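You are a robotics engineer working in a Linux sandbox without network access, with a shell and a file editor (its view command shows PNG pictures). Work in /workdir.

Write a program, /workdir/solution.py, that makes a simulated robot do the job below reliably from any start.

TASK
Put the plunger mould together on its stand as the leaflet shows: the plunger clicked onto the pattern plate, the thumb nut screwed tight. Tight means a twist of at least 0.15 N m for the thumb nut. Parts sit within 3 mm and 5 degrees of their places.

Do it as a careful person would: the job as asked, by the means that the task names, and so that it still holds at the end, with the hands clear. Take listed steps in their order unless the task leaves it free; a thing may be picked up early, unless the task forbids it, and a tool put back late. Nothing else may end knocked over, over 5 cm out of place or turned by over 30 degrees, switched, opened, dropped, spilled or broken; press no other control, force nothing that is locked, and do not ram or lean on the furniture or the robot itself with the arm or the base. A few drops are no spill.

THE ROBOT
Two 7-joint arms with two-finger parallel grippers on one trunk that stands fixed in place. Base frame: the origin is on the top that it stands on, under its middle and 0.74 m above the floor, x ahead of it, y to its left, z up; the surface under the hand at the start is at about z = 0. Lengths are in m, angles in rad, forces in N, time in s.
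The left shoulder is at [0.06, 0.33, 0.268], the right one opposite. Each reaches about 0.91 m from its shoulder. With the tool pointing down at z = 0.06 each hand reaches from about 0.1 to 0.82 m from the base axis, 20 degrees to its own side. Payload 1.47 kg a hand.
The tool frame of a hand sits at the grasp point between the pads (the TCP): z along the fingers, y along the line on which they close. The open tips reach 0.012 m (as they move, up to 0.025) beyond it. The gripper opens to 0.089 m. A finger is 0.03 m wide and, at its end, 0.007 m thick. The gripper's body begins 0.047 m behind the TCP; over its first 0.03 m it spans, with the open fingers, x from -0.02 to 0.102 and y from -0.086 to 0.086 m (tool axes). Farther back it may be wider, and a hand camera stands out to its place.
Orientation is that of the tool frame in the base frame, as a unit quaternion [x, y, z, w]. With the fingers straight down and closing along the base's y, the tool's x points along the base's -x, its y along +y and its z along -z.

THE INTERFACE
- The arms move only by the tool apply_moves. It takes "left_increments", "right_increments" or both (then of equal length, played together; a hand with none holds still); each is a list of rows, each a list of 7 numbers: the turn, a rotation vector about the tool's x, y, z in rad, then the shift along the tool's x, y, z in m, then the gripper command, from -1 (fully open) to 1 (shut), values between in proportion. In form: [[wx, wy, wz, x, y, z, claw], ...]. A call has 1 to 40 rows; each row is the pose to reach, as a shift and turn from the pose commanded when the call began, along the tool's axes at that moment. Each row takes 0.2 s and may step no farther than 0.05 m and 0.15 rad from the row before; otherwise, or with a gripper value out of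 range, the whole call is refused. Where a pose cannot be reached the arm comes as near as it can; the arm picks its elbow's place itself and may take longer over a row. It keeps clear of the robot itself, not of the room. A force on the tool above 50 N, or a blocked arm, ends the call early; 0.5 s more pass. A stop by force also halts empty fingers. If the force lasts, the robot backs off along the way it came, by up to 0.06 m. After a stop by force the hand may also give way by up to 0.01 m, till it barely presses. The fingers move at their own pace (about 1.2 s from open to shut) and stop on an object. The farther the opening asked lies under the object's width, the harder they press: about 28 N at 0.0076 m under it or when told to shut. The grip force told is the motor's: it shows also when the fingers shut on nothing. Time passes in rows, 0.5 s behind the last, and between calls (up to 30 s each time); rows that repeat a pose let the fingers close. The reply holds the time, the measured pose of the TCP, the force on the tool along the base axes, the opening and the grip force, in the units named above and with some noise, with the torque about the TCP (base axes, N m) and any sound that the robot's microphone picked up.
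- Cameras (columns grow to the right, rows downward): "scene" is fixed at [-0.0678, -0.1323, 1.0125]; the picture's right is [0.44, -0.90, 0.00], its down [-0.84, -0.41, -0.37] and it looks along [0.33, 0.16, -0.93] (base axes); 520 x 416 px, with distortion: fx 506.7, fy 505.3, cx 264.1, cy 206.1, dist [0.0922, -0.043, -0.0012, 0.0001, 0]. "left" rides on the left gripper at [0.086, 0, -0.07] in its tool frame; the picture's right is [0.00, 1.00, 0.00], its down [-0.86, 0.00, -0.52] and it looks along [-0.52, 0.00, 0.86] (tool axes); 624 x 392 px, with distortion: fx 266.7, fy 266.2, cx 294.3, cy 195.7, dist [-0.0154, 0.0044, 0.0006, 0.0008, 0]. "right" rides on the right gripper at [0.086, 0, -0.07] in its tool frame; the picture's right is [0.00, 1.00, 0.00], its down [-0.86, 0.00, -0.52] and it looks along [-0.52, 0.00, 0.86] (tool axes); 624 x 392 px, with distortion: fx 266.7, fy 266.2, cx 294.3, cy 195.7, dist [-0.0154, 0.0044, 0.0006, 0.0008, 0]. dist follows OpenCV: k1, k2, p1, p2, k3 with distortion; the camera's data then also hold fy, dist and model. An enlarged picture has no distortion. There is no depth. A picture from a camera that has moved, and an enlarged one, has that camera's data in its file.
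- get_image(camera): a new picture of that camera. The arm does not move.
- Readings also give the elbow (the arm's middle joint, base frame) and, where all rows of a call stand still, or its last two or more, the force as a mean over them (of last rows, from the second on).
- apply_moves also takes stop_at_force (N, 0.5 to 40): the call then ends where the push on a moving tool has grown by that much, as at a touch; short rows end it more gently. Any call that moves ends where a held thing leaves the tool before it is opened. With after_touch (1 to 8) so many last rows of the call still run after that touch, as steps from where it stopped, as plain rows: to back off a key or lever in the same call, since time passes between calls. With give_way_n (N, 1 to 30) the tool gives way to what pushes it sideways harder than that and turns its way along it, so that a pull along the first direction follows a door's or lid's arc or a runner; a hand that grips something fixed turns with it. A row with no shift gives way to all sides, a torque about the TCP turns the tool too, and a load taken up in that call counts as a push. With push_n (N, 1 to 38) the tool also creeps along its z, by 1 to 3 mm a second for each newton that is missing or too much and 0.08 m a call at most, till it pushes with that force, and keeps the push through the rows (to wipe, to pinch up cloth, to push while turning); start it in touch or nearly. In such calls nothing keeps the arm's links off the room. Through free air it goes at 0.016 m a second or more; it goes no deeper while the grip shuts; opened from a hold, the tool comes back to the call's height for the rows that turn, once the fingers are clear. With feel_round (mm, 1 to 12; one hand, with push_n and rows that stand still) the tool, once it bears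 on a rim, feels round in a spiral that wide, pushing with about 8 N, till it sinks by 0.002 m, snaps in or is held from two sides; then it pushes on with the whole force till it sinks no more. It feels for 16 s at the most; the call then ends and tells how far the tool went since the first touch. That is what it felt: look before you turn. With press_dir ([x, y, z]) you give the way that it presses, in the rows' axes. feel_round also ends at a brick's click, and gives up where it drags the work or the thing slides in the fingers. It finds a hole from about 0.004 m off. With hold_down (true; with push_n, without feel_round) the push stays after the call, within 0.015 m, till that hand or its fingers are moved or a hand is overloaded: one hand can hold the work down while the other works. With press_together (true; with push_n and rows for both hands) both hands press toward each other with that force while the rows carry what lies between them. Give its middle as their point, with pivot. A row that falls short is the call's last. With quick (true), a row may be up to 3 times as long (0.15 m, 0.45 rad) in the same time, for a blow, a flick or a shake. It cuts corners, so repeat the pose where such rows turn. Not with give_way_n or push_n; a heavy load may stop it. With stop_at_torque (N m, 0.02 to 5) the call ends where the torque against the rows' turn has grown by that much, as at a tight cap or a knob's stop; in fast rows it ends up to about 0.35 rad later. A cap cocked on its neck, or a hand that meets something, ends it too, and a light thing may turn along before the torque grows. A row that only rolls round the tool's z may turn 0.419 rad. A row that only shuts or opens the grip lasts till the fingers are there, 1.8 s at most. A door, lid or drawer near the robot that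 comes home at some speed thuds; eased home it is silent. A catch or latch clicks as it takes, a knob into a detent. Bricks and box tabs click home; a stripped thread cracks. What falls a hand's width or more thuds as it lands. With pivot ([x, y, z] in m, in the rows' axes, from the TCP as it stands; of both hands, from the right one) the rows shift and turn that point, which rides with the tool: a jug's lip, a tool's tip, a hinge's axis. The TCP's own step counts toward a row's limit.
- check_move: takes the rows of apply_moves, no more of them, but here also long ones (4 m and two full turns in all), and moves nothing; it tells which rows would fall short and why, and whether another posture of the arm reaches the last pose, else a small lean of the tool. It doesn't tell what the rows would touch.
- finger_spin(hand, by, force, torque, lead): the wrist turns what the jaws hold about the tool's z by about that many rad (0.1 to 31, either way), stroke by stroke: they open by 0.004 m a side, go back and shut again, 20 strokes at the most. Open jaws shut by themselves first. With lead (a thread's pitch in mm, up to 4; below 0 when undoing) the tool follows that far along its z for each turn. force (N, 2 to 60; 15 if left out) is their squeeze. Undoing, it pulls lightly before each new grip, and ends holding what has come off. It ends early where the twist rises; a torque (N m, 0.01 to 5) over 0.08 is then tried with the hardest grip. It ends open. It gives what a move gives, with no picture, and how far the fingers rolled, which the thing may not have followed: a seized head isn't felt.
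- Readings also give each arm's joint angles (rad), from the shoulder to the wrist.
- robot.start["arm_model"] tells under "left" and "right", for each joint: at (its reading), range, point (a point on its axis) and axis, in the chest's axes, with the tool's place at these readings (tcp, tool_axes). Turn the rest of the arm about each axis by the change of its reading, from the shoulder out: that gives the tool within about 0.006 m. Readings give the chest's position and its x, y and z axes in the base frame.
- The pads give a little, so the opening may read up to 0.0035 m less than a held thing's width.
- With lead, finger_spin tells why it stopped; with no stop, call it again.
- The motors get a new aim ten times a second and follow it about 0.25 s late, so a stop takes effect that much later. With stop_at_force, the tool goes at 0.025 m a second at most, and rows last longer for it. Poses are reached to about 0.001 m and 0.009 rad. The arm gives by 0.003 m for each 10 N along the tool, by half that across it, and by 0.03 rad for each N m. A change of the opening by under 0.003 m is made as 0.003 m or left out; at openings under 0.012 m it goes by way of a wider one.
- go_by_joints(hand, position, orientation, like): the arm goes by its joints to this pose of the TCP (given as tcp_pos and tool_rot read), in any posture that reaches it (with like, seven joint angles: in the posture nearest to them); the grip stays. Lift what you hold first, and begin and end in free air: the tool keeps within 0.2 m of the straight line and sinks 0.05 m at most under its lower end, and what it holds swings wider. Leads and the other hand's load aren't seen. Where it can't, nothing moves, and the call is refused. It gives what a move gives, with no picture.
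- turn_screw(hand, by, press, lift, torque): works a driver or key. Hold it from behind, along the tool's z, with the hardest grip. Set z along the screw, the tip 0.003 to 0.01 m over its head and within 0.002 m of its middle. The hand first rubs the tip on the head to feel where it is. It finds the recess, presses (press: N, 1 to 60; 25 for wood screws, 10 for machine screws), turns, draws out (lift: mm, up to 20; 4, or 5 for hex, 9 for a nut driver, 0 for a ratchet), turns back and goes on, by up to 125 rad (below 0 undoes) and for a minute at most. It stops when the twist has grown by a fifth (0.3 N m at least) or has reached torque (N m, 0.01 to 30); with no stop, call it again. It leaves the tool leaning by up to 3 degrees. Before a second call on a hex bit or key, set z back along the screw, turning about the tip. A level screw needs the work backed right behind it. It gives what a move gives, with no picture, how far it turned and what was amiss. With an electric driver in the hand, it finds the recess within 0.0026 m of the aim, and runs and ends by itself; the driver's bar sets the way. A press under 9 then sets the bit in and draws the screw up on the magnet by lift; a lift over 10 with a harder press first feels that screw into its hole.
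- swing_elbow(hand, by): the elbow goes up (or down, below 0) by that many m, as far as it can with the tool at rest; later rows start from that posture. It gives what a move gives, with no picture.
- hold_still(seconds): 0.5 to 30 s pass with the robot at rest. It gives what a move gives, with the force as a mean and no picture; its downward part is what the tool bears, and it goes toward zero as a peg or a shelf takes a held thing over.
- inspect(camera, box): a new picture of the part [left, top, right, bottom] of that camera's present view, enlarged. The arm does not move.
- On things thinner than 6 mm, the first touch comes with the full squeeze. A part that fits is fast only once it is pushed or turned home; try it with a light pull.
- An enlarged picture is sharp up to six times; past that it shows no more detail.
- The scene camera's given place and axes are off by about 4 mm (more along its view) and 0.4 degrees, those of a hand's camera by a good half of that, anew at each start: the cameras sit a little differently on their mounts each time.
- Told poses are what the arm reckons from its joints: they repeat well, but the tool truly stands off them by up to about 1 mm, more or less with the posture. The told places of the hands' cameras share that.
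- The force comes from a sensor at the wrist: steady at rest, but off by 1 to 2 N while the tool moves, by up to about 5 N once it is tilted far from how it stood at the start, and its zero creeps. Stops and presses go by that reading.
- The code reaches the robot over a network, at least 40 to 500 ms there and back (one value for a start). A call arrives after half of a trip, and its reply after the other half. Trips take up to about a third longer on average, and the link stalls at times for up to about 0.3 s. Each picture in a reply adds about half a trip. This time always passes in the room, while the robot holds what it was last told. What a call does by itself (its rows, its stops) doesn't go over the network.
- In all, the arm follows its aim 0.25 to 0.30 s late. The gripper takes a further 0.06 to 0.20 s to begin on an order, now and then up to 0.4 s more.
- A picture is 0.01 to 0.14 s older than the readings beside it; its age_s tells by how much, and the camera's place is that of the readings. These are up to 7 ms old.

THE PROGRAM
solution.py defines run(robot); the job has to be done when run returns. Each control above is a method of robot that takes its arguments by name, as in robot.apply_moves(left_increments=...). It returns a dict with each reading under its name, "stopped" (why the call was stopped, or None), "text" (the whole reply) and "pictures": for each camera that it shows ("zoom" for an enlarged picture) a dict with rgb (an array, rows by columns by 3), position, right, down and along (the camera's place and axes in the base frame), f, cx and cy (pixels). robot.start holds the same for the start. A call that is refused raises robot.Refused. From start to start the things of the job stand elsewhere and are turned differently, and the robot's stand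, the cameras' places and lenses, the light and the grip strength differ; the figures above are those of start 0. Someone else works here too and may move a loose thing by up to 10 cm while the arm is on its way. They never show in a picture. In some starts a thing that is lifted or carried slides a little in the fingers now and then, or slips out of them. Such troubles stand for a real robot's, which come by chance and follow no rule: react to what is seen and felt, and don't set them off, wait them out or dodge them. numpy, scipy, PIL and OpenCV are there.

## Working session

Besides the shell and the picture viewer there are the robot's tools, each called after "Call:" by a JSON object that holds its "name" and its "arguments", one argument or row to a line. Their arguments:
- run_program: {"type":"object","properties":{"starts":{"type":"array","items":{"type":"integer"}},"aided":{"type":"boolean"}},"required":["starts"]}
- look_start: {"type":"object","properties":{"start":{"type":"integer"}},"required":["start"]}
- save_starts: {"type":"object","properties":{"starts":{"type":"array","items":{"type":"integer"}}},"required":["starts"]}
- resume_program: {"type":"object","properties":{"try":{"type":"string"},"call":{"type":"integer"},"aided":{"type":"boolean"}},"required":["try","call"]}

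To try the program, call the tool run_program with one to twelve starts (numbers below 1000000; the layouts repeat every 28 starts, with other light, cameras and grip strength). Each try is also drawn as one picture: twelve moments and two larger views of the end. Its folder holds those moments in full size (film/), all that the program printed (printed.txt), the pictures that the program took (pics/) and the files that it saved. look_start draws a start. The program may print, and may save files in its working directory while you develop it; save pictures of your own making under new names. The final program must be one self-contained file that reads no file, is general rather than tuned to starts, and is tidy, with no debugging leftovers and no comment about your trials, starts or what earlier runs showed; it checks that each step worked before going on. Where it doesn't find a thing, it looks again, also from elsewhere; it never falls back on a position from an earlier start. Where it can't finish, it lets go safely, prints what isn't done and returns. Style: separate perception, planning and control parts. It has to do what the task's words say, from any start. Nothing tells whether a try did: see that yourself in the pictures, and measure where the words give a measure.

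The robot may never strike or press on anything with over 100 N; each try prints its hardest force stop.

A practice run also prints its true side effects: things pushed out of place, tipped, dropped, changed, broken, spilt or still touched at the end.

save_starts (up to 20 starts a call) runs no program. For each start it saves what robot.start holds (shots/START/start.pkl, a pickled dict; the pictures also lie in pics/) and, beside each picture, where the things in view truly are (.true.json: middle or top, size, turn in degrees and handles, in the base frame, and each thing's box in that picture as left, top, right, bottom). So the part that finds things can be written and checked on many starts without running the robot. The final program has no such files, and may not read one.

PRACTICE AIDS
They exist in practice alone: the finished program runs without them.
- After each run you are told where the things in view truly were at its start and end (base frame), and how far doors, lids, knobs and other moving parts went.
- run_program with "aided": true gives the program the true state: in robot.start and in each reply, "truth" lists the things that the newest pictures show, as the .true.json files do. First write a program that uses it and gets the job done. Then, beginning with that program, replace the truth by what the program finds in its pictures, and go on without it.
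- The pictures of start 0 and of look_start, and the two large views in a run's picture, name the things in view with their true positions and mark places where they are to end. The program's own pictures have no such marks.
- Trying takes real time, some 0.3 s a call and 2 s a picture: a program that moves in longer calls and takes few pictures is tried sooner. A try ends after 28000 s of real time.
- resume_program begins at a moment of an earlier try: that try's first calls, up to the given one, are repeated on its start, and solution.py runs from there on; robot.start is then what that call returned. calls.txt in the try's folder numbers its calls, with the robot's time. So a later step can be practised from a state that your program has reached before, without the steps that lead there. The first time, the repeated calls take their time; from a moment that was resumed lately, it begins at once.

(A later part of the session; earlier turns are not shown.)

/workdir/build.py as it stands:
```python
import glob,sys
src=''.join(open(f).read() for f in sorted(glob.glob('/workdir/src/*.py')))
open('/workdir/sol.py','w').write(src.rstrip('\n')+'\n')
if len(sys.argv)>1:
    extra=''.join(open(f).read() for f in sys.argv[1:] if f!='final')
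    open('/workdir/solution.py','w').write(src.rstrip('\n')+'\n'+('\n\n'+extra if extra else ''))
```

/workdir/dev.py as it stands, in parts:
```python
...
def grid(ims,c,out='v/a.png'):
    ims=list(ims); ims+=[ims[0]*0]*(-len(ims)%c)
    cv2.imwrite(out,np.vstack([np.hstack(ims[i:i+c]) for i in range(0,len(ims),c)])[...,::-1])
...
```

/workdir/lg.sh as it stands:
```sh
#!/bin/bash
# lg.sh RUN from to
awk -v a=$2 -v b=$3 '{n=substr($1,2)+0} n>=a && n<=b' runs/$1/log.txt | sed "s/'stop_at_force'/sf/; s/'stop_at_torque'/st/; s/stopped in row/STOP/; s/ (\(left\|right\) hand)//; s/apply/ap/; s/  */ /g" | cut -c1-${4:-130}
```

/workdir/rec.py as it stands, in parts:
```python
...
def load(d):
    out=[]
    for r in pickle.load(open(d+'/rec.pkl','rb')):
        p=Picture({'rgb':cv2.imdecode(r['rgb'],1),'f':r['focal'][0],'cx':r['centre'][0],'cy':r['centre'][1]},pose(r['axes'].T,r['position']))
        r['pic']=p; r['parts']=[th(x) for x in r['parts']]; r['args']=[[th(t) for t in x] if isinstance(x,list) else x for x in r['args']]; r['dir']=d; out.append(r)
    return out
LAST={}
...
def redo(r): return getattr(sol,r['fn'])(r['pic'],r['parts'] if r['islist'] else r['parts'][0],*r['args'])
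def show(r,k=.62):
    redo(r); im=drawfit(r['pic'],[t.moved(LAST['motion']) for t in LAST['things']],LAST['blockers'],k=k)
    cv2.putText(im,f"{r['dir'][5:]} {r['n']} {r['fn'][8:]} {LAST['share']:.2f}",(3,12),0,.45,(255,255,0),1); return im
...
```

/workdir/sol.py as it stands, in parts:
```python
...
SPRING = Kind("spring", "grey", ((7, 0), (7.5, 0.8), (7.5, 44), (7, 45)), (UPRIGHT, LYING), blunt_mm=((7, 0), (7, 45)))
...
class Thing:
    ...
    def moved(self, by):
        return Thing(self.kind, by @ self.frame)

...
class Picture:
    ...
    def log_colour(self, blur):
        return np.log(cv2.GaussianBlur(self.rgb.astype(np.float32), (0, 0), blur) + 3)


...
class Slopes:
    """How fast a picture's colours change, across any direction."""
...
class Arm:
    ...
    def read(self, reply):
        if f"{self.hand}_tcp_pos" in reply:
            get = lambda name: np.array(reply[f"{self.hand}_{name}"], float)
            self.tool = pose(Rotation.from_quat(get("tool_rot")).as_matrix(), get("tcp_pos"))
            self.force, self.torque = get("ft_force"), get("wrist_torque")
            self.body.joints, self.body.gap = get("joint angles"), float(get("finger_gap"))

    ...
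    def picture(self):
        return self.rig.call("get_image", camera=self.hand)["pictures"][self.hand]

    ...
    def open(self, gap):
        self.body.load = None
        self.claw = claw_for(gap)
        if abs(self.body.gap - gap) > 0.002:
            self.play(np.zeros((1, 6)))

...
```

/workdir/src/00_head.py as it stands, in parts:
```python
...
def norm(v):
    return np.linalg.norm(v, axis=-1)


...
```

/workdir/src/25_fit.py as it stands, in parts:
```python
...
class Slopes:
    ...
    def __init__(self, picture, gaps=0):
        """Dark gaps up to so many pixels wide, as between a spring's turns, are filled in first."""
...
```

```bash
cd /workdir && cat src/20_see.py
```

```text
# =============================================================================
# Perception: finding the table, the leaflet and the things
# =============================================================================

# Colours as (log red/green, log blue/green), counted from the table's, and how far they stray.
CHROMA = {"pink": (.70, .64, .30), "yellow": (.10, -.70, .18), "green": (-.81, -.15, .25),
          "wood": (.125, -.15, .09), "neutral": (-.11, .21, .10)}
CELL = 0.005
# A hand's camera in its tool frame, as drawn: x to the picture's right, y down the picture, z along the view.
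CAMERA = pose(np.transpose([Y, unit(np.array([-.85587, 0, -.51719])), unit(np.array([-.51719, 0, .85587]))]), (0.0857, 0, -0.07))


class Picture:
    """A picture with its lens, taken by a camera at a pose."""

    def __init__(self, data, camera):
        self.rgb = data["rgb"]
        self.height, self.width = self.rgb.shape[:2]
        self.position, self.axes = place_of(camera), camera[:3, :3].T
        self.focal = np.array([data["f"], data.get("fy", data["f"])])
        self.centre = np.array([data["cx"], data["cy"]])
        self.distortion = np.array(data.get("dist", np.zeros(5)), float)

    def depth(self, points):
        return (points - self.position) @ self.axes[2]

    def project(self, points):
        """Pixels (column, row) of points; those beside or behind the camera come out far off."""
        local = (points - self.position) @ self.axes.T
        xy = np.clip(local[..., :2] / np.maximum(local[..., 2:], 1e-3), -8, 8)
        k1, k2, p1, p2, k3 = self.distortion
        x, y = np.moveaxis(np.clip(xy, -1.5, 1.5), -1, 0)
        r2 = x * x + y * y
        bend = r2 * (k1 + r2 * (k2 + r2 * k3))
        extra = np.stack([x * bend + 2 * p1 * x * y + p2 * (r2 + 2 * x * x),
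                          y * bend + 2 * p2 * x * y + p1 * (r2 + 2 * y * y)], -1)
        return (xy + extra) * self.focal + self.centre

    def inside(self, pixels, border=0):
        return np.all((pixels >= border) & (pixels <= np.array([self.width, self.height]) - 1 - border), -1)

    def ray(self, pixel):
        xy = cv2.undistortPoints(np.reshape((pixel - self.centre) / self.focal, (1, 1, 2)), np.eye(3), self.distortion)
        return np.append(xy, 1) @ self.axes

    def at_height(self, pixel, height):
        ray = self.ray(pixel)
        return self.position + ray * (height - self.position[2]) / min(ray[2], -1e-3)

    def log_colour(self, blur):
        return np.log(cv2.GaussianBlur(self.rgb.astype(np.float32), (0, 0), blur) + 3)


def sample(image, pixels, outside=0.0):
    """The image's values at the pixels (rows, columns, 2)."""
    return cv2.remap(image, pixels.astype(np.float32), None, cv2.INTER_LINEAR, borderValue=(outside,) * 4)


def paint(mask, clouds, origin=0):
    """Fill the convex hull of each cloud of pixels."""
    for cloud in clouds:
        corners = np.round(np.clip(cloud - origin, -5000, 5000) * 16).astype(np.int32)
        cv2.fillConvexPoly(mask, cv2.convexHull(corners), 1, shift=4)
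    return mask


def ball_clouds(picture, centres, radii):
    """The outlines of balls in a picture."""
    sight = unit(centres - picture.position)
    ahead = (sight @ picture.axes[2] > 0.3) & (picture.depth(centres) > 1.2 * radii)
    across = unit(np.cross(sight, picture.axes[1]))
    rim = circle(1, 0, 12)[:, :2] @ np.stack([across, np.cross(sight, across)], 1)
    return picture.project((centres[:, None] + radii[:, None, None] * rim)[ahead])


def table_colour(picture):
    """The commonest (chroma, chroma, log brightness) of a picture on the table ahead of the robot."""
    x, y = np.meshgrid(np.arange(0.1, 0.45, CELL), np.arange(-0.3, 0.4, CELL))
    colour = sample(picture.log_colour(1.5), picture.project(np.stack([x, y, 0 * x], -1)), np.nan).reshape(-1, 3)
    colour = colour[np.isfinite(colour).all(1) & (colour[:, 1] > 3.6)]
    return np.c_[colour[:, 0] - colour[:, 1], colour[:, 2] - colour[:, 1], colour[:, 1]]


def white_balance(pictures):
    """The table's colour as one camera sees it: the yellower of the two commonest hues, the other being grey."""
    colours = np.concatenate([table_colour(picture) for picture in pictures])
    guesses = colours[::max(1, len(colours) // 300)]
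    near = norm(colours[None, ::5, :2] - guesses[:, None, :2]) < 0.05
    greyer = norm(colours[None, ::5, :2] - guesses[:, None, :2] - CHROMA["neutral"][:2]) < 0.05
    best = guesses[np.argmax(near.sum(1) + np.minimum(greyer.sum(1), 20 * near.sum(1)))]
    return np.median(colours[norm(colours[:, :2] - best[:2]) < 0.06], 0)


def colour_masks(picture, balance):
    """The pixels of each colour."""
    colour = picture.log_colour(0.7)
    chroma = colour[..., ::2] - colour[..., 1:2] - balance[:2]
    light = colour[..., 1] - balance[2]
    masks = {}
    for name, (a, b, stray) in CHROMA.items():
        share = chroma @ np.array([a, b]) / (a * a + b * b)
        masks[name] = (share > (0.38 if name == "neutral" else 0.5)) & (share < 2.3) & (norm(chroma - share[..., None] * (a, b)) < stray)
    masks["table"] = (norm(chroma) < 0.09) & (light > -1.0)
    masks["floor"] = (chroma @ unit(np.array(CHROMA["neutral"][:2])) > 0.42) & (chroma[..., 0] < -0.2) & (light > -1.0)
    dark = (light < -0.55) & (chroma[..., 1] > 0.08) & ~masks["pink"] & ~masks["green"]
    masks["dark or wood"] = dark | masks["wood"]
    masks["grey"] = masks["neutral"] & (light > -0.8)
    return masks


def colour_share(picture, balance, part):
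    """How much of a part's outline in a picture has the part's colour."""
    outline = paint(np.zeros(picture.rgb.shape[:2], np.uint8), [picture.project(piece) for piece in part.pieces(part.kind.coloured)]) > 0
    return np.sum(colour_masks(picture, balance)[part.kind.colour] & outline) / max(outline.sum(), 1)


def has_colour(picture, balance, part):
    """Whether a picture has a part's colour where that would be. Grey tells nothing."""
    return part.kind.colour == "grey" or colour_share(picture, balance, part) > 0.25


class View:
    """A hand camera's whole picture, sorted into colours, with the robot left out."""

    def __init__(self, picture, balance, robot_balls):
        self.picture = picture
        self.hidden = paint(np.zeros(picture.rgb.shape[:2], np.uint8), ball_clouds(picture, *robot_balls)) > 0
        self.hidden[-picture.height // 10:] = True
        self.masks = {name: mask & ~self.hidden for name, mask in colour_masks(picture, balance).items()}

    def shows(self, name, points):
        """Whether the picture has a colour where the points (rows, columns, 3) would be."""
        return sample(self.masks[name].view(np.uint8), self.picture.project(points)) > 0

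    def covered_by(self, clouds, border):
        """The pixels that convex bodies cover, and a border round them."""
        pixels = [self.picture.project(cloud) for cloud in clouds if self.picture.depth(cloud).max() > 0.02]
        mask = paint(np.zeros(self.hidden.shape, np.uint8), pixels)
        return cv2.dilate(mask, np.ones((2 * border + 1,) * 2, np.uint8)) > 0


@dataclass(frozen=True)
class Table:
    """The table's edges (outward normal, distance, whether a wall stands there) and the leaflet's easel."""
    edges: tuple
    easel: np.ndarray

    def beyond(self, points):
        """How far points lie beyond the nearest edge; below zero on the table."""
        return np.max([points @ normal - distance for normal, distance, _ in self.edges], 0)

    def easel_corners(self):
        return carry(self.easel, [(back, side * EASEL_WIDTH / 2, height) for back, height in EASEL for side in (-1, 1)])

    def easel_distance(self, points):
        local = (points - place_of(self.easel)) @ self.easel[:3, :3]
        normals = unit(np.diff(EASEL, axis=0)[:, ::-1] * (-1, 1))
        outside = np.max(local[..., ::2] @ normals.T - np.sum(EASEL[:-1] * normals, 1), -1)
        beside = np.abs(local[..., 1]) - EASEL_WIDTH / 2
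        return np.where((outside > 0) & (beside > 0), np.hypot(outside, beside), np.maximum(outside, beside))


def find_table(views):
    """The table's rectangle, which of its edges have a wall, and the easel on it."""
    x, y = np.meshgrid(np.arange(-0.8, 1.3, CELL), np.arange(-1.2, 1.2, CELL))
    ground = np.stack([x, y, 0 * x], -1)
    top = np.any([view.shows("table", ground) for view in views], 0)
    solid = cv2.morphologyEx(top.view(np.uint8), cv2.MORPH_OPEN, np.ones((7, 7), np.uint8))
    count, labels, stats, _ = cv2.connectedComponentsWithStats(solid)
    if count < 2:
        raise Trouble("the table is not in view")
    cells = ground[labels == 1 + np.argmax(stats[1:, cv2.CC_STAT_AREA])]
    angle = np.radians(cv2.minAreaRect(cells[:, :2].astype(np.float32))[2])
    edges = []
    for quarter in range(4):
        normal, along = heading(angle + quarter * np.pi / 2), heading(angle + (quarter + 1) * np.pi / 2)
        distance = np.quantile(cells @ normal, 0.998)
        strip = (np.linspace((cells @ along).min(), (cells @ along).max(), 80)[:, None, None] * along
                 + (distance + np.linspace(0.03, 0.15, 8))[:, None] * normal)
        open_room = sum(view.shows(name, strip).sum() for view in views for name in ("floor", "green"))
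        wall = sum(view.shows("grey", strip).sum() for view in views)
        edges.append((normal, distance, open_room < 0.2 * wall + 20))
    off_table = Table(tuple(edges), None).beyond(ground) > 0
    return Table(tuple(edges), find_easel(views, ground[::2, ::2], top[::2, ::2], off_table[::2, ::2]))


def find_easel(views, ground, top, off_table):
    """The easel's pose: in the middle of its front edge, with x toward its back."""
    half = EASEL_WIDTH / 2
    offsets = ground[:51, :51] - ground[25, 25]
    guesses = []
    for yaw in np.radians(np.arange(0, 360, 5)):
        back, side = offsets @ heading(yaw), np.abs(offsets @ heading(yaw + np.pi / 2))
        under, before = [(side < half) & (back > low) & (back < high) for low, high in ((0, 0.1), (-0.03, 0))]
        score = (cv2.filter2D((~top & ~off_table).astype(np.float32), -1, under / under.sum())
                 + cv2.filter2D(top.astype(np.float32), -1, before / before.sum()))
        guesses.append((score.max(), *ground[np.unravel_index(score.argmax(), score.shape)][:2], yaw))

    face = lambda side, share: (share * EASEL[1, 0], side, share * EASEL[1, 1])
    rim = [(side * half, share, side, 0) for side in (-1, 1) for share in np.linspace(0.03, 0.6, 12)]
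    rim += [(side, 0, 0, -1) for side in np.linspace(-half, half, 16)]
    inner = np.array([face(s - step * ds, share - 3.4 * step * dh) for s, share, ds, dh in rim for step in (.003, .009, .02, .04)])
    outer = np.array([np.add(face(s, share), (step * dh, step * ds, 0)) for s, share, ds, dh in rim for step in (.003, .009, .02, .04)])

    def fit(guess):
        frame = shift([*guess[:2], 0]) @ turn(Z * guess[2])
        seen = sum(view.shows("table", carry(frame, np.stack([outer, inner]))).sum(1) for view in views)
        return seen[0] - 2.0 * seen[1], frame

    best = max((np.array(guess[1:]) for guess in sorted(guesses)[-6:]), key=lambda guess: fit(guess)[0])
    for step in (0.03, 0.02, 0.02, 0.01, 0.01, 0.005, 0.005, 0.002):
        near = [best + step * (a * heading(best[2]) / 2 + b * heading(best[2] + np.pi / 2) + 3 * c * Z)
                for a, b, c in itertools.product((0, -1, 1), repeat=3)]
        best = max(near, key=lambda guess: fit(guess)[0])
    return fit(best)[1]


class Search:
    """Looks for things in views by laying their outlines over the patches of their colour."""

    def __init__(self, views, table):
        self.views, self.table = views, table
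        self.blind, self.off_table = [], []
        for view in views:
            self.blind.append(view.hidden | view.covered_by([table.easel_corners()], 4))
            columns, rows = np.meshgrid(np.arange(view.picture.width), np.arange(view.picture.height))
            rays = np.dstack([(np.dstack([columns, rows]) - view.picture.centre) / view.picture.focal, 1 + 0 * rows]) @ view.picture.axes
            ground = view.picture.position - rays * view.picture.position[2] / np.minimum(rays[..., 2:], -1e-3)
            self.off_table.append(table.beyond(ground) > -0.012)

    def explain(self, things):
        """Leave out of further searches what these things cover."""
        for blind, view in zip(self.blind, self.views):
            blind |= view.covered_by([piece for thing in things for piece in thing.pieces()], 1)

    def evidence(self, index, colours):
        """+1 where a view has one of the colours, -1 where it has none, 0 where it cannot tell."""
        mask = np.any([self.views[index].masks[colour] for colour in colours], 0).view(np.uint8)
        mask = cv2.morphologyEx(mask, cv2.MORPH_CLOSE, np.ones((3, 3), np.uint8))
        blind = self.blind[index] | (self.off_table[index] & bool(set(colours) - {"yellow", "pink"}))
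        return np.where(blind, 0, 2.0 * mask - 1).astype(np.float32)

    @staticmethod
    def match(picture, evidence, things, reach):
        """Slide the things' outline by up to reach (m). Gives (agreement, share in view, pixels, the things there)."""
        pieces = [piece for thing in things for piece in thing.pieces(thing.kind.coloured)]
        middle = pieces[0].mean(0)
        spot = picture.project(middle)
        if min(picture.depth(piece).min() for piece in pieces) < 0.04 or not picture.inside(spot):
            return 0.0, 0.0, 0, things
        clouds = [picture.project(piece) for piece in pieces]
        low, high = np.concatenate(clouds).min(0), np.concatenate(clouds).max(0)
        scale = max(1.0, (high - low).max() / 70)
        rim = max(2, round(0.1 * (high - low).min() / scale))
        slide = int(np.ceil(reach * picture.focal[0] / picture.depth(middle) / scale))
        origin = low / scale - rim - 1
        size = np.ceil((high - low) / scale).astype(int) + 2 * rim + 3
        inner = paint(np.zeros(size[::-1] * 3, np.uint8), [(cloud / scale - origin) * 3 + 1 for cloud in clouds])
        inner = cv2.resize(inner.astype(np.float32), size, interpolation=cv2.INTER_AREA)
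        outer = cv2.dilate(inner, np.ones((2 * rim + 1,) * 2)) - inner
        window = cv2.warpAffine(evidence, np.c_[scale * np.eye(2), (origin - slide) * scale], size + 2 * slide,
                                flags=cv2.INTER_LINEAR | cv2.WARP_INVERSE_MAP)
        weights = inner / inner.sum() - outer / outer.sum()
        _, best, _, (column, row) = cv2.minMaxLoc(cv2.matchTemplate(window, weights, cv2.TM_CCORR))
        seen = np.abs(window[row:row + size[1], column:column + size[0]]) > 0.01
        moved = picture.at_height(spot + (np.array([column, row]) - slide) * scale, middle[2]) - middle
        return (best / max(np.sum(np.abs(weights) * seen), 0.5), np.sum(inner * seen) / inner.sum(),
                inner.sum() * scale ** 2, [thing.moved(shift(moved)) for thing in things])

    def proposals(self, picture, evidence, kind, riders):
        """For each patch of the right colour and size, the best fit in each way of resting."""
        _, _, stats, centres = cv2.connectedComponentsWithStats((evidence > 0).view(np.uint8))
        for area, centre in zip(stats[1:, cv2.CC_STAT_AREA], centres[1:]):
            for tilt in kind.tilts:
                def lay(xy, yaw):
                    frame = kind.resting(xy, yaw, tilt)
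                    return [Thing(kind, frame)] + [rider.moved(frame) for rider in riders]

                def fit(yaw, xy):
                    middle = np.mean([piece.mean(0) for piece in lay((0, 0), yaw)[0].pieces(kind.coloured)], 0)
                    xy = (picture.at_height(centre, middle[2]) - middle)[:2] if xy is None else xy
                    return (*self.match(picture, evidence, lay(xy, yaw), 0.3 * size), yaw)

                size = max(2 * kind.radius, kind.height, *(rider.middle[2] for rider in riders))
                spot = picture.at_height(centre, kind.height / 2)
                pixels = 2 * kind.radius * kind.height * (picture.focal[0] / norm(spot - picture.position)) ** 2
                if area < max(12, 0.1 * pixels) or self.table.beyond(spot) > 0.03:
                    continue
                turns = tilt not in (UPRIGHT, UPSIDE_DOWN) or kind.sides
                merit = lambda found: found[0] * np.sqrt(found[1])
                best = max((fit(yaw, None) for yaw in np.radians(np.arange(0, 360, 20) if turns else [0])), key=merit)
                if best[0] > 0.25:
                    for step in (0.17, 0.08, 0.04) if turns else (0,):
                        best = max((fit(best[4] + change, best[3][0].middle) for change in {0, -step, step}), key=merit)
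                    if best[0] > 0.45 and best[1] > 0.3:
                        yield best[3]

    def find(self, kind, riders=(), expected=None):
        """The thing of this kind that the views bear out best, or None. Riders sit on it, given in its frame."""
        colours = {kind.colour} | {rider.kind.colour for rider in riders}
        views = [(view.picture, self.evidence(index, colours)) for index, view in enumerate(self.views)]
        best_support, best = 0.0, None
        tried = []
        for things in (found for view in views for found in self.proposals(*view, kind, riders)):
            if any(np.allclose(things[0].frame[:3, 2:], other[:3, 2:], atol=0.003) for other in tried):
                continue
            tried.append(things[0].frame)
            fits = [self.match(*view, things, 0.008) for view in views]
            weights = [share ** 2 * min(1.0, np.sqrt(pixels) / 20) for _, share, pixels, _ in fits]
            support = sum(weight * (fit[0] - 0.55) for weight, fit in zip(weights, fits))
            if expected is not None and norm(things[0].middle - expected.middle) < 0.015 and abs(things[0].tilt - expected.tilt) < 0.3:
                support += 0.08
            if support > max(best_support, 0.04) and self.table.beyond(things[0].middle) < 0:
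                trust = [fit[1] ** 2 * fit[2] * max(fit[0] - 0.45, 0) ** 2 for fit in fits]
                middle = np.average([fit[3][0].middle for fit in fits], 0, trust)
                best_support, best = support, things[0].moved(shift(middle - things[0].middle))
        return best



def find_things(views, table, known, riders):
    """The things by their kind, where the views show them or else as known. The riders sit on the stand, in its frame."""
    search, found = Search(views, table), {}
    for kind in (TUB, STAND, BLOCK, PLATE, NUT, COLLAR, PLUNGER, HANDLE, BARREL, SPRING):
        if not any(rider.kind is kind for rider in riders):
            thing = search.find(kind, riders if kind is STAND else (), known.get(kind)) or known.get(kind)
            if thing:
                found[kind] = thing
                search.explain([thing] + [rider.moved(thing.frame) for rider in riders if kind is STAND])
    return found
```

```bash
cd /workdir && cat src/25_fit.py src/27_measure.py; cat rec.py; grep "resting spring" runs/022_start3/log.txt | cut -c1-130; grep "resting" runs/022_start3/log.txt | sed -n 5,6p | cut -c1-130
```

```text
# =============================================================================
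# Perception: measuring close up, by fitting edges
# =============================================================================

def along_polygon(corners, spacing=0.0012):
    """Points on a closed polygon's sides, and the sides' directions."""
    sides = [(np.linspace(a, b, 2 * int(np.clip(norm(b - a) / spacing, 1, 30)) + 1)[1::2], unit(b - a))
             for a, b in zip(corners, np.roll(corners, -1, 0))]
    return np.concatenate([points for points, _ in sides]), np.concatenate([way + 0 * points for points, way in sides])


def edges_of(thing, eye):
    """Points on a thing's edges and on its outline from the eye, with the edges' directions."""
    kind = thing.kind
    eye = (eye - place_of(thing.frame)) @ thing.frame[:3, :3]
    rings = [kind.ring(*corner) for corner in kind.outline]
    polygons = [ring for ring, corner in zip(rings, kind.outline_mm) if corner not in kind.blunt_mm] + kind.holes()
    for (low, high), corner in zip(itertools.pairwise(rings), kind.outline_mm):
        if high[0, 2] - low[0, 2] > 0.005 and corner not in kind.blunt_mm:
            aside = np.arctan2(np.cross(eye, low - eye)[:, 2], -(low - eye)[:, :2] @ eye[:2])
            polygons += [np.array([low[i], high[i]]) for i in (range(4) if kind.sides else (aside.argmin(), aside.argmax()))]
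    found = [along_polygon(polygon) if len(polygon) > 2 else [half[:len(half) // 2] for half in along_polygon(polygon)]
             for polygon in polygons]
    points, ways = (np.concatenate(column) for column in zip(*found))
    return carry(thing.frame, points), ways @ thing.frame[:3, :3].T


def unobstructed(points, eye, things):
    """Which points the eye sees past the things."""
    rays = points[:, None] + unit(eye - points)[:, None] * np.r_[0.0005, 0.001, np.arange(0.002, 0.15, 0.002)][:, None]
    return ~np.any([thing.contains(rays, 0.00015).any(1) for thing in things] + [points[:, 2] < -0.004], 0)


def finger_blocks(tool, gap):
    """The fingers as things, a little oversize."""
    finger = Kind("finger", "", ((20, 0), (20, 70)), sides=(0.017, 0.008))
    return [Thing(finger, tool @ shift([0, side * (gap / 2 + 0.0072), finger_reach(gap) - 0.069])) for side in (-1, 1)]


class Slopes:
    """How fast a picture's colours change, across any direction."""

    def __init__(self, picture, gaps=0):
        """Dark gaps up to so many pixels wide, as between a spring's turns, are filled in first."""
        self.picture = picture
        colour = picture.log_colour(0.9)
        if gaps:
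            disc = cv2.getStructuringElement(cv2.MORPH_ELLIPSE, (int(gaps) | 1,) * 2)
            colour = cv2.GaussianBlur(cv2.morphologyEx(colour, cv2.MORPH_CLOSE, disc), (0, 0), 0.7)
        channels = np.dstack([colour.mean(-1), colour[..., 0] - colour[..., 1], colour[..., 2] - colour[..., 1]])
        self.down, self.right = (np.ascontiguousarray(slope) for slope in np.gradient(channels, axis=(0, 1)))

    def across(self, pixels, normals):
        """The slope at pixels (n, k, 2) along their normals (n, 2)."""
        return norm(sample(self.right, pixels) * normals[:, None, :1] + sample(self.down, pixels) * normals[:, None, 1:])

    def lay(self, points, ways):
        """The pixels of edge points, and the edges' normals there."""
        pixels = self.picture.project(points)
        return pixels, unit(self.picture.project(points + 1e-4 * ways) - pixels)[:, ::-1] * (1, -1)

    def best_slide(self, points, ways, reach):
        """The shift in pixels, up to reach, that lays most points on edges, and how well."""
        pixels, normals = self.lay(points, ways)
        best = np.zeros(2)
        for span, step, stride in ((reach, 2, max(1, len(points) // 150)), (2, 1, 1)):
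            slides = best + np.array(list(itertools.product(np.arange(-(span // step), span // step + 1) * step, repeat=2)))
            slope = self.across(pixels[::stride, None] + slides, normals[::stride])
            merit = (slope ** 2 / (slope ** 2 + 0.02 ** 2)).mean(0)
            best = slides[merit.argmax()]
        return merit.max(), best

    def nearest(self, pixels, normals, reach):
        """For each point, how far along its normal the likeliest edge lies, and that edge's slope."""
        offsets = np.arange(-2 * reach, 2 * reach + 0.1, 0.5)
        slope = self.across(pixels[:, None] + offsets[:, None] * normals[:, None], normals)
        before, here, after = slope[:, :-2], slope[:, 1:-1], slope[:, 2:]
        merit = (here >= before) * (here > after) * here / (here + 0.02) * np.exp(-0.5 * (offsets[1:-1] / reach) ** 2)
        peak = np.arange(len(pixels)), merit.argmax(1)
        fraction = 0.5 * (before - after)[peak] / np.minimum((before - 2 * here + after)[peak], -1e-9)
        return offsets[1:-1][peak[1]] + 0.5 * np.clip(fraction, -1, 1), here[peak] * (merit[peak] > 0)


def fit_edges(slopes, model, pivot, doubts, reach, starts=np.zeros((1, 6))):
    """The motion that lays a model on a picture's edges, and the share of its edges that are then found.

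    The model gives its visible edge points for a motion. The pivot is a frame, and doubts says how far the model
    may have shifted along (m) and turned about (rad) its axes. The search goes reach (m) sideways from each start.
    """
    picture = slopes.picture
    reach = int(reach * picture.focal[0] / picture.depth(place_of(pivot))) + 1

    def motion(state):
        return pivot @ shift(state[:3]) @ turn(state[3:]) @ inverse(pivot)

    def visible(state, border):
        points, ways = model(motion(state))
        keep = picture.inside(picture.project(points), border) & (norm(np.cross(ways, unit(points - picture.position))) > 0.1)
        return points[keep], ways[keep]

    def refined(state, start, points, normals, offsets, weights):
        here = picture.project(points)
        back = carry(inverse(motion(state)), points)
        rates = np.array([np.sum((picture.project(carry(motion(state + step), back)) - here) * normals, 1) / 1e-5
                          for step in 1e-5 * np.eye(6)]).T
        weights = weights * min(1.0, 60 / max(weights.sum(), 1))
        prior = 1 / np.maximum(doubts, 1e-6) ** 2
        return state + np.linalg.solve(rates.T * weights @ rates + np.diag(prior), rates.T * weights @ offsets - prior * (state - start))

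    tries = []
    for start in starts:
        points, ways = visible(start, 0)
        if len(points) > 15:
            tries.append((*slopes.best_slide(points, ways, reach), start, points, ways))
    if not tries:
        return np.eye(4), 0.0
    _, slide, start, points, ways = max(tries, key=lambda found: found[0])
    normals = slopes.lay(points, ways)[1]
    state = refined(start, start, points, normals, normals @ slide, np.ones(len(points)))
    for window in (4, 3, 3, 2, 1.5, 1.5):
        points, ways = visible(state, 4)
        if len(points) < 15:
            return np.eye(4), 0.0
        pixels, normals = slopes.lay(points, ways)
        offsets, slope = slopes.nearest(pixels, normals, window)
        weights = slope ** 2 / (slope ** 2 + 0.012 ** 2) / (1 + (offsets / (0.6 * window)) ** 2)
        state = refined(state, start, points, normals, offsets, weights)
    return motion(state), np.mean((np.abs(offsets) < 1.6) & (slope > 0.008))


def measure(picture, things, blockers, pivot, doubts, reach, starts=np.zeros((1, 6))):
    """The motion that brings things, as one body, to where a close picture shows them; and how well they fit."""
    def model(motion):
        moved = [thing.moved(motion) for thing in things]
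        points, ways = (np.concatenate(column) for column in zip(*(edges_of(thing, picture.position) for thing in moved)))
        keep = unobstructed(points, picture.position, moved + blockers)
        return points[keep], ways[keep]

    gaps = 0.0035 * picture.focal[0] / picture.depth(things[0].middle) if things[0].kind is SPRING else 0
    return fit_edges(Slopes(picture, gaps), model, pivot, np.asarray(doubts), reach, starts)



# Edges of an open finger in the tool frame, with y counted from its pad (mm).
FINGER_EDGES = (((15.1, 2.5, 11.2), (15.1, 6, 11.2)), ((11.1, -.12, 11.27), (-9.9, -.08, 11.27)),
                ((-12.9, -.63, 7.3), (-12.9, -.67, -15.7)), ((15.1, 7.35, 9.3), (15.1, 7.37, .3)))
GOOD_FIT = 0.5


def camera_mount(pictures, gap):
    """Where a hand's camera truly sits, from the open fingers in pictures with different backgrounds."""
    edges = np.array(FINGER_EDGES) / 1000 + Y * gap / 2
    edges = np.r_[edges, edges * (1, -1, 1)]
    points = np.concatenate([np.linspace(a, b, 12) for a, b in edges])
    ways = np.repeat(unit(edges[:, 1] - edges[:, 0]), 12, 0)
    brightest = Picture({**pictures[0], "rgb": np.max([data["rgb"] for data in pictures], 0) + 100.0}, CAMERA)
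    starts = np.arange(-0.0105, 0.011, 0.0015)[:, None] * np.r_[unit(Z * 0.012 - place_of(CAMERA)), 0, 0, 0]
    motion, share = fit_edges(Slopes(brightest), lambda motion: (carry(motion, points), ways @ motion[:3, :3].T),
                              shift(Z * 0.012), np.array([0.004] * 3 + [0.002] * 3), 0.008, starts)
    return inverse(motion) @ CAMERA if share > 0.7 else CAMERA


def steps(axis, values):
    """Starts for a fit that differ in one of its six figures."""
    return np.outer(values, np.eye(6)[axis])


def measure_resting(picture, part, blockers):
    """A part on the table, or None if it is not about there."""
    turns = part.kind.sides or part.rest not in (UPRIGHT, UPSIDE_DOWN)
    starts = steps(5, (0, -0.08, 0.08, -0.16, 0.16) if turns else (0, -0.2, 0.2, 0.4) if part.kind.lobes else (0,))
    doubts = (0.01, 0.01, 0.0005, 0.003, 0.003, 0.2 if turns or part.kind.lobes else 0)
    motion, share = measure(picture, [part], blockers, shift(part.middle), doubts, 0.013, starts)
    return part.moved(motion) if share > GOOD_FIT else None


def measure_held(picture, part, tool, gap, blockers):
    """A part between the pads, where it may have slid or swung; or None."""
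    pads = tool @ shift(Z * (finger_reach(gap) - 0.01))
    starts = np.r_[steps(4, (0, -0.1, 0.1, -0.2, 0.2)), steps(2, (0.004, 0.008))]
    doubts = (0.004, 0.0005, 0.004, 0.004, 0.03, 0.004)
    motion, share = measure(picture, [part], blockers + finger_blocks(tool, gap), pads, doubts, 0.008, starts)
    return part.moved(motion) if share > GOOD_FIT else None


def measure_mould(picture, parts, blockers, reach):
    """How far parts of the mould stand aside of where they were thought to be, or None."""
    top = max((part.top for part in parts), key=lambda point: point[2])
    motion, share = measure(picture, parts, blockers, shift(top), (0.01, 0.01, 0.0005, 0.003, 0.003, 0), reach)
    return (carry(motion, [top])[0] - top) * (1, 1, 0) if share > GOOD_FIT else None


def measure_height(picture, part, blockers, rise, any_yaw=False):
    """A part on the mould's axis at the height at which it sits, up to rise over the given one; or None."""
    doubts = (0.0007, 0.0007, 0.01, 0.01, 0.01, 0.1 if part.kind.sides or part.kind.lobes else 0)
    yaws = np.arange(0, np.pi, 0.09) if any_yaw and part.kind.sides else (0,)
    starts = np.reshape(steps(2, np.arange(0, rise + 0.001, 0.003))[:, None] + steps(5, yaws), (-1, 6))
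    motion, share = measure(picture, [part], blockers, shift(part.middle), doubts, 0.002, starts)
    return part.moved(motion) if share > GOOD_FIT else None


def measure_hanging(picture, part, blockers):
    """A part that hangs on the mould, or None if it is not about there."""
    doubts = (0.001, 0.001, 0.003, 0.02, 0.02, 0.1 if part.kind.sides else 0)
    motion, share = measure(picture, [part], blockers, shift(part.middle), doubts, 0.004)
    return part.moved(motion) if share > GOOD_FIT else None


def measure_yaw(picture, part, blockers, period):
    """A bar or the square shank as it is turned about the mould's axis, or None."""
    motion, share = measure(picture, [part], blockers, shift(part.middle), (0.001, 0.001, 0.0005, 0.003, 0.003, 0.2), 0.001,
                            steps(5, np.linspace(-period / 2, period / 2, round(period / 0.09), endpoint=False)))
    return part.moved(motion) if share > GOOD_FIT else None
from dev import *
import sol,glob
KN={k.name:k for k in list(NAMES)+[SHANK]}; KN['finger']=finger_blocks(np.eye(4),.05)[0].kind
def th(p): return Thing(KN[p[0]],p[1])
def load(d):
    out=[]
    for r in pickle.load(open(d+'/rec.pkl','rb')):
        p=Picture({'rgb':cv2.imdecode(r['rgb'],1),'f':r['focal'][0],'cx':r['centre'][0],'cy':r['centre'][1]},pose(r['axes'].T,r['position']))
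        r['pic']=p; r['parts']=[th(x) for x in r['parts']]; r['args']=[[th(t) for t in x] if isinstance(x,list) else x for x in r['args']]; r['dir']=d; out.append(r)
    return out
LAST={}
_m=sol.measure
def m(*a):
    r=_m(*a); LAST.update(motion=r[0],share=r[1],things=a[1],blockers=a[2]); return r
sol.measure=m
def redo(r): return getattr(sol,r['fn'])(r['pic'],r['parts'] if r['islist'] else r['parts'][0],*r['args'])
def show(r,k=.62):
    redo(r); im=drawfit(r['pic'],[t.moved(LAST['motion']) for t in LAST['things']],LAST['blockers'],k=k)
    cv2.putText(im,f"{r['dir'][5:]} {r['n']} {r['fn'][8:]} {LAST['share']:.2f}",(3,12),0,.45,(255,255,0),1); return im
if __name__=='__main__':
    R=[r for d in sys.argv[3].split(',') for dd in sorted(glob.glob('runs/'+d)) for r in load(dd)]
    for f in sys.argv[4:]: R=[r for r in R if any(x in f"{r['fn']} {r['parts'][-1].kind.name} #{r['n']}#" for x in f.split('|'))]
    grid([show(r,float(sys.argv[2])) for r in R[:24]],int(sys.argv[1]))
[196 331] resting spring share 0.50 NONE
[247 411] resting spring share 0.45 NONE
[300 498] resting spring share 0.50 NONE
[353 584] resting spring share 0.50 NONE
[407 669] resting spring share 0.55 moved [-0.1 -0.9 -0.8] tilt 89.9 err [-1.1 -0.4 -1.3] truetilt 90
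[430 709] resting spring share 0.77 moved [ 0.3  1.  -1.1] tilt 0.2 err [-0.7  1.  -1.6] truetilt 0
[129 213] resting handle share 0.97 moved [ 0.1 -0.5  0.6] tilt 0.1 err [-0.3  0.4  0.6] truetilt 0 yawerr 0
[196 331] resting spring share 0.50 NONE
```

```bash
cd /workdir && export OMP_NUM_THREADS=1 OPENBLAS_NUM_THREADS=1 && python rec.py 3 0.6 022_start3 "resting spring"
```

```text
(no output)
```

View /workdir/v/a.png

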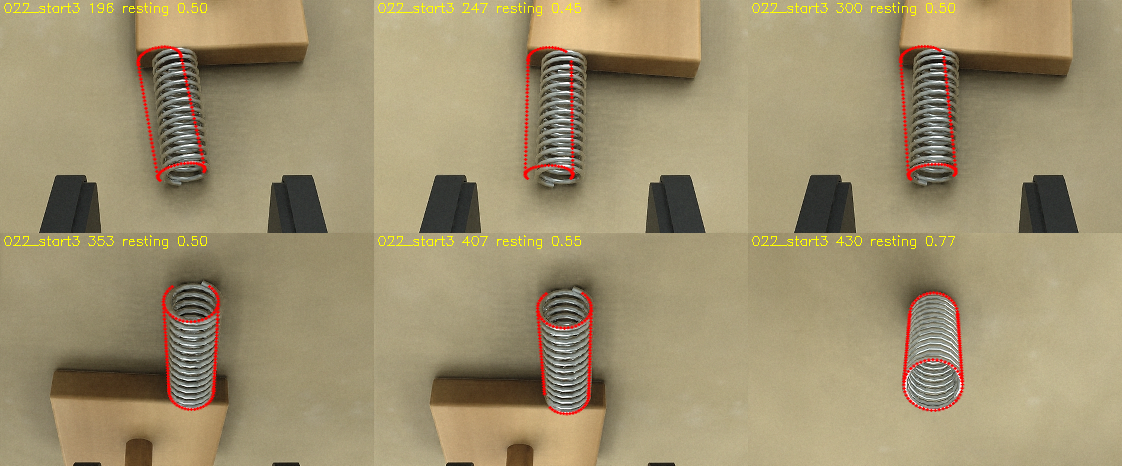

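```bash
cd /workdir && export OMP_NUM_THREADS=1 OPENBLAS_NUM_THREADS=1 && ls -d runs/*/rec.pkl | tr '\n' ' '; cat > t_spr.py <<'EOF'
from rec import *
R=[r for dd in sorted(glob.glob('runs/*/rec.pkl')) for r in load(dd[:-8]) if r['parts'][-1].kind is SPRING and r['fn'] in('measure_resting','measure_held','measure_height')]
old=sol.Slopes.__init__
def mk(w,wc,blur):
    def init(self,picture,gaps=0):
        self.picture=picture; colour=picture.log_colour(0.9)
        ch=lambda c:[c.mean(-1),c[...,0]-c[...,1],c[...,2]-c[...,1]]
        if gaps:
            disc=cv2.getStructuringElement(cv2.MORPH_ELLIPSE,(int(gaps)|1,)*2)
            filled=cv2.morphologyEx(colour,cv2.MORPH_CLOSE,disc)
            rough=(filled-cv2.morphologyEx(colour,cv2.MORPH_OPEN,disc)).mean(-1)
            rough=cv2.morphologyEx(np.minimum(rough,.35),cv2.MORPH_CLOSE,disc)
            channels=np.dstack([wc*c for c in ch(cv2.GaussianBlur(filled,(0,0),.7))]+[w*cv2.GaussianBlur(rough,(0,0),blur)])
        else: channels=np.dstack(ch(colour))
        self.down,self.right=(np.ascontiguousarray(s) for s in np.gradient(channels,axis=(0,1)))
    return init
def ev():
    out=[]
    for r in R:
        try: redo(r)
        except Exception as e: out.append('   X      '); continue
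        t=LAST['things'][0].moved(LAST['motion']); T=r['truth'].get('coil spring')
        e=(t.middle-T['centre'])*1000 if T else np.zeros(3)
        out.append(f"{LAST['share']:.2f}/{norm(e[:2]):3.1f}/{np.degrees(t.tilt)-(T['tilt'] if T else 0):+3.0f}")
    return out
if __name__=='__main__':
    cols=[ev()]
    for a in ((1,1,1),(1,.3,1),(1,0,1),(1,0,1.5)):
        sol.Slopes.__init__=mk(*a); cols.append(ev())
    for r,*c in zip(R,*cols): print(r['dir'][5:].ljust(12),r['fn'][8:12],*c,sep='  ')
EOF
python t_spr.py
```

```text
runs/017_start0/rec.pkl runs/018_start0/rec.pkl runs/018_start10/rec.pkl runs/018_start11/rec.pkl runs/018_start14/rec.pkl runs/018_start2/rec.pkl runs/018_start4/rec.pkl runs/018_start6/rec.pkl runs/018_start8/rec.pkl runs/022_start21/rec.pkl runs/022_start3/rec.pkl runs/022_start6/rec.pkl runs/022_start9/rec.pkl 017_start0    rest  0.82/0.5/ +0  0.83/0.4/ +0  0.74/0.3/ +0  0.39/1.6/ +0  0.36/1.6/ +0
017_start0    held  0.62/1.5/ +0  0.65/1.5/ +0  0.39/2.4/ +0  0.36/1.2/ +8  0.36/1.4/ +8
018_start10   rest  0.81/0.9/ +0  0.78/0.9/ +0  0.72/0.8/ +0  0.64/1.0/ +1  0.60/1.0/ +0
018_start10   held  0.68/2.6/ +0  0.71/2.9/ +0  0.59/4.2/ +2  0.13/5.2/ +5  0.11/3.1/ +5
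018_start10   heig     X           X           X           X           X      
018_start11   rest  0.81/0.9/ +0  0.81/0.8/ +0  0.84/0.8/ +0  0.63/0.9/ +0  0.63/0.9/ +0
018_start11   held  0.83/0.5/ +1  0.88/0.5/ +1  0.75/1.2/ +0  0.36/1.0/ +0  0.38/0.9/ +1
018_start11   heig     X           X           X           X           X      
018_start14   rest  0.70/1.1/ +0  0.75/1.0/ +0  0.75/3.3/ +0  0.68/3.3/ +0  0.65/3.2/ +0
018_start14   held  0.70/1.2/ +1  0.70/1.3/ +1  0.64/1.5/ +1  0.32/1.9/ +7  0.31/1.8/+11
018_start14   heig     X           X           X           X           X      
018_start4    rest  0.87/0.3/ +0  0.85/0.3/ +0  0.76/0.3/ +0  0.44/0.2/ +0  0.43/0.2/ +0
018_start4    rest  0.85/0.2/ +0  0.84/0.1/ +0  0.74/0.2/ +0  0.49/0.5/ +1  0.40/0.5/ +0
018_start4    rest  0.86/0.2/ +0  0.87/0.2/ +0  0.80/0.2/ +0  0.45/0.4/ +0  0.41/0.4/ +0
018_start6    rest  0.79/0.9/ +0  0.66/1.0/ +0  0.61/1.0/ +1  0.57/1.2/ +1  0.49/1.3/ +1
018_start6    held  0.65/0.9/ +0  0.67/0.7/ +0  0.48/0.7/ -0  0.31/1.7/ +4  0.32/3.3/ +9
018_start6    heig     X           X           X           X           X      
018_start8    rest  0.90/0.2/ +0  0.89/0.2/ +0  0.87/0.3/ +0  0.49/1.1/ +0  0.48/1.2/ +0
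018_start8    held  0.58/0.5/ +1  0.62/1.2/ +0  0.58/1.2/ +0  0.36/0.7/ +6  0.36/0.6/ +6
018_start8    heig     X           X           X           X           X      
022_start3    rest  0.50/3.6/ +0  0.56/1.4/ -0  0.51/1.4/ -0  0.39/1.5/ -0  0.34/1.5/ -0
022_start3    rest  0.45/4.4/ -0  0.63/1.1/ -0  0.61/1.7/ -0  0.46/1.6/ -0  0.46/1.6/ -0
022_start3    rest  0.50/2.6/ +0  0.56/1.4/ -0  0.57/1.8/ -0  0.43/1.6/ -0  0.43/1.7/ -0
022_start3    rest  0.50/0.4/ -0  0.64/0.3/ -0  0.62/0.3/ -0  0.43/0.3/ -0  0.41/0.2/ -0
022_start3    rest  0.55/1.1/ -0  0.65/1.7/ -0  0.61/1.1/ -0  0.48/1.7/ -0  0.47/1.6/ -0
022_start3    held  0.81/1.6/ +1  0.74/1.5/ +1  0.71/0.9/ +0  0.36/2.3/ +4  0.34/2.4/ +4
022_start3    rest  0.77/1.3/ +0  0.81/1.1/ +0  0.69/1.1/ +0  0.51/0.6/ +0  0.52/0.5/ +0
022_start3    held  0.74/0.9/ +9  0.74/0.9/ +9  0.63/0.7/ +9  0.26/1.2/+11  0.42/0.5/ +5
022_start3    heig  0.62/1.6/ +1  0.76/2.5/ +1  0.72/2.8/ +1  0.63/2.9/ +0  0.62/2.9/ +0
022_start6    rest  0.66/0.8/ +0  0.67/0.6/ +0  0.63/0.6/ +0  0.67/1.8/ +0  0.70/1.9/ +1
022_start6    held  0.60/0.9/ +1  0.62/3.5/ +0  0.58/3.2/ +1  0.35/1.4/ +3  0.29/1.7/ +4
022_start6    heig  0.69/2.3/ +1  0.69/2.8/ +0  0.67/2.4/ +1  0.66/2.2/ +0  0.61/2.2/ +0
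022_start9    rest  0.79/1.6/ +0  0.84/1.6/ +0  0.80/1.5/ +0  0.69/1.5/ +0  0.70/1.4/ +0
022_start9    held  0.59/10.5/+14  0.67/0.3/+10  0.63/0.5/+10  0.50/0.8/+10  0.51/0.7/+10
022_start9    held  0.41/11.1/-10  0.32/16.4/-14  0.14/10.1/ -4  0.06/5.0/ -4  0.04/14.9/ -8
022_start9    rest  0.69/0.8/ +0  0.68/0.2/ +0  0.70/0.7/ +0  0.67/2.0/ +0  0.59/2.1/ +0
022_start9    held  0.75/0.4/ +1  0.70/0.4/ +1  0.67/0.5/ +1  0.06/4.3/+11  0.11/4.3/+12
022_start9    heig  0.60/0.6/ +1  0.76/3.2/ +1  0.74/3.2/ +1  0.64/2.6/ +0  0.64/2.4/ +0
```

```bash
cd /workdir && export OMP_NUM_THREADS=1 OPENBLAS_NUM_THREADS=1 && cat > t_spr2.py <<'EOF'
from t_spr import *
H=[r for r in R if r['fn']=='measure_held' and (r['dir'][5:8]=='022' or r['dir'].endswith('10'))]
a=[show(r,.42) for r in H]; sol.Slopes.__init__=mk(1,1,1); b=[show(r,.42) for r in H]
grid(a+b,len(H))
for r in H: T=r['truth'].get('coil spring'); print(r['dir'],r['n'],T and T['tilt'],np.degrees(r['parts'][0].tilt).round())
EOF
python t_spr2.py; grep -n "TROUBLE\|PLAN" runs/022_start9/log.txt | cut -d: -f2- | cut -c1-110
```

```text
runs/018_start10 133 0 0.0
runs/022_start3 417 0 0.0
runs/022_start3 438 0 0.0
runs/022_start6 128 0 0.0
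runs/022_start9 187 0 0.0
runs/022_start9 191 14 0.0
runs/022_start9 236 0 0.0
[32 82] PLAN pattern plate right 12 0.6 0.3 final
[59 129] PLAN plunger left 47 1.6 2.6 [ 260. -100.   55.]
[68 156] TROUBLE the plunger is not where it was
[93 196] PLAN plunger left 47 1.4 2.7 [ 260. -100.   55.]
[119 260] PLAN plunger right 0 0.8 0.5 final
[149 314] PLAN barrel right 30 0.1 0.3 final
[173 360] PLAN spring right 15 0.3 0.1 final
[187 383] TROUBLE the spring has slid in the fingers
[222 436] PLAN spring right 0 0.2 0.5 final
[245 481] PLAN collar right 12 2.0 0.1 final
[271 524] PLAN handle right 0 0.1 0.9 final
[293 560] PLAN thumb nut right 0 0.7 0.9 final
[322 604] PLAN hold left 60 0.8 2.1 yaw -161 to -131
```

View /workdir/v/a.png

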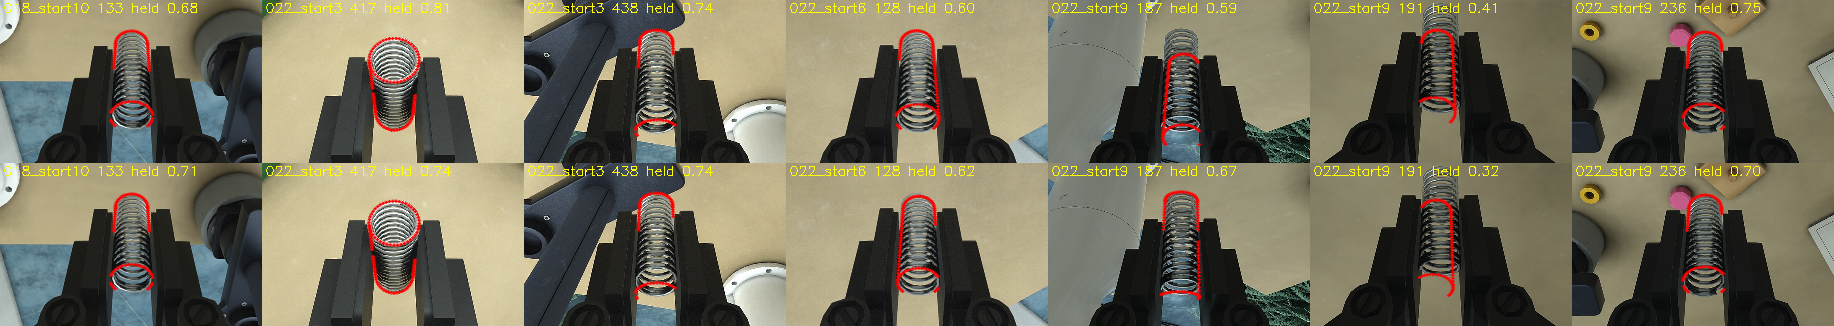

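```bash
cd /workdir && export OMP_NUM_THREADS=1 OPENBLAS_NUM_THREADS=1 && python - <<'EOF'
import re
p='src/25_fit.py'; s=open(p).read()
old=s[s.index('    def __init__(self, picture, gaps=0):'):s.index('        self.down, self.right =')]
new='''    def __init__(self, picture, gaps=0):
        """Gaps up to so many pixels wide, as between a spring's turns, are filled in, and count as a colour of their own."""
        self.picture = picture
        colour, roughness = picture.log_colour(0.9), []
        if gaps:
            disc = cv2.getStructuringElement(cv2.MORPH_ELLIPSE, (int(gaps) | 1,) * 2)
            filled, worn = (cv2.morphologyEx(colour, way, disc) for way in (cv2.MORPH_CLOSE, cv2.MORPH_OPEN))
            rough = cv2.morphologyEx(np.minimum((filled - worn).mean(-1), 0.35), cv2.MORPH_CLOSE, disc)
            colour, roughness = cv2.GaussianBlur(filled, (0, 0), 0.7), [cv2.GaussianBlur(rough, (0, 0), 1)]
        channels = np.dstack([colour.mean(-1), colour[..., 0] - colour[..., 1], colour[..., 2] - colour[..., 1], *roughness])
'''
open(p,'w').write(s.replace(old,new))
EOF
python build.py hooks.py; ./lg.sh 022_start9 59 69 150 | grep -v go_by;  python rec.py 3 0.6 022_start9 "resting plunger"
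```

```text
[59 129] height pattern plate share 0.96 moved [0.4 0.4 0.1] tilt 0.3 err [ 0.2 -0.5 -0.2] truetilt 0
[59 129] colour pattern plate 0.99
[59 129] PLAN plunger left 47 1.6 2.6 [ 260. -100. 55.]
[63 148] l ap 1 p [341.5 432.3 449.8] F [ 0.2 0.2 -0.1] T [-3. 4. 0.] g 26.0
[68 156] resting plunger share 0.11 NONE
[68 156] TROUBLE the plunger is not where it was
```

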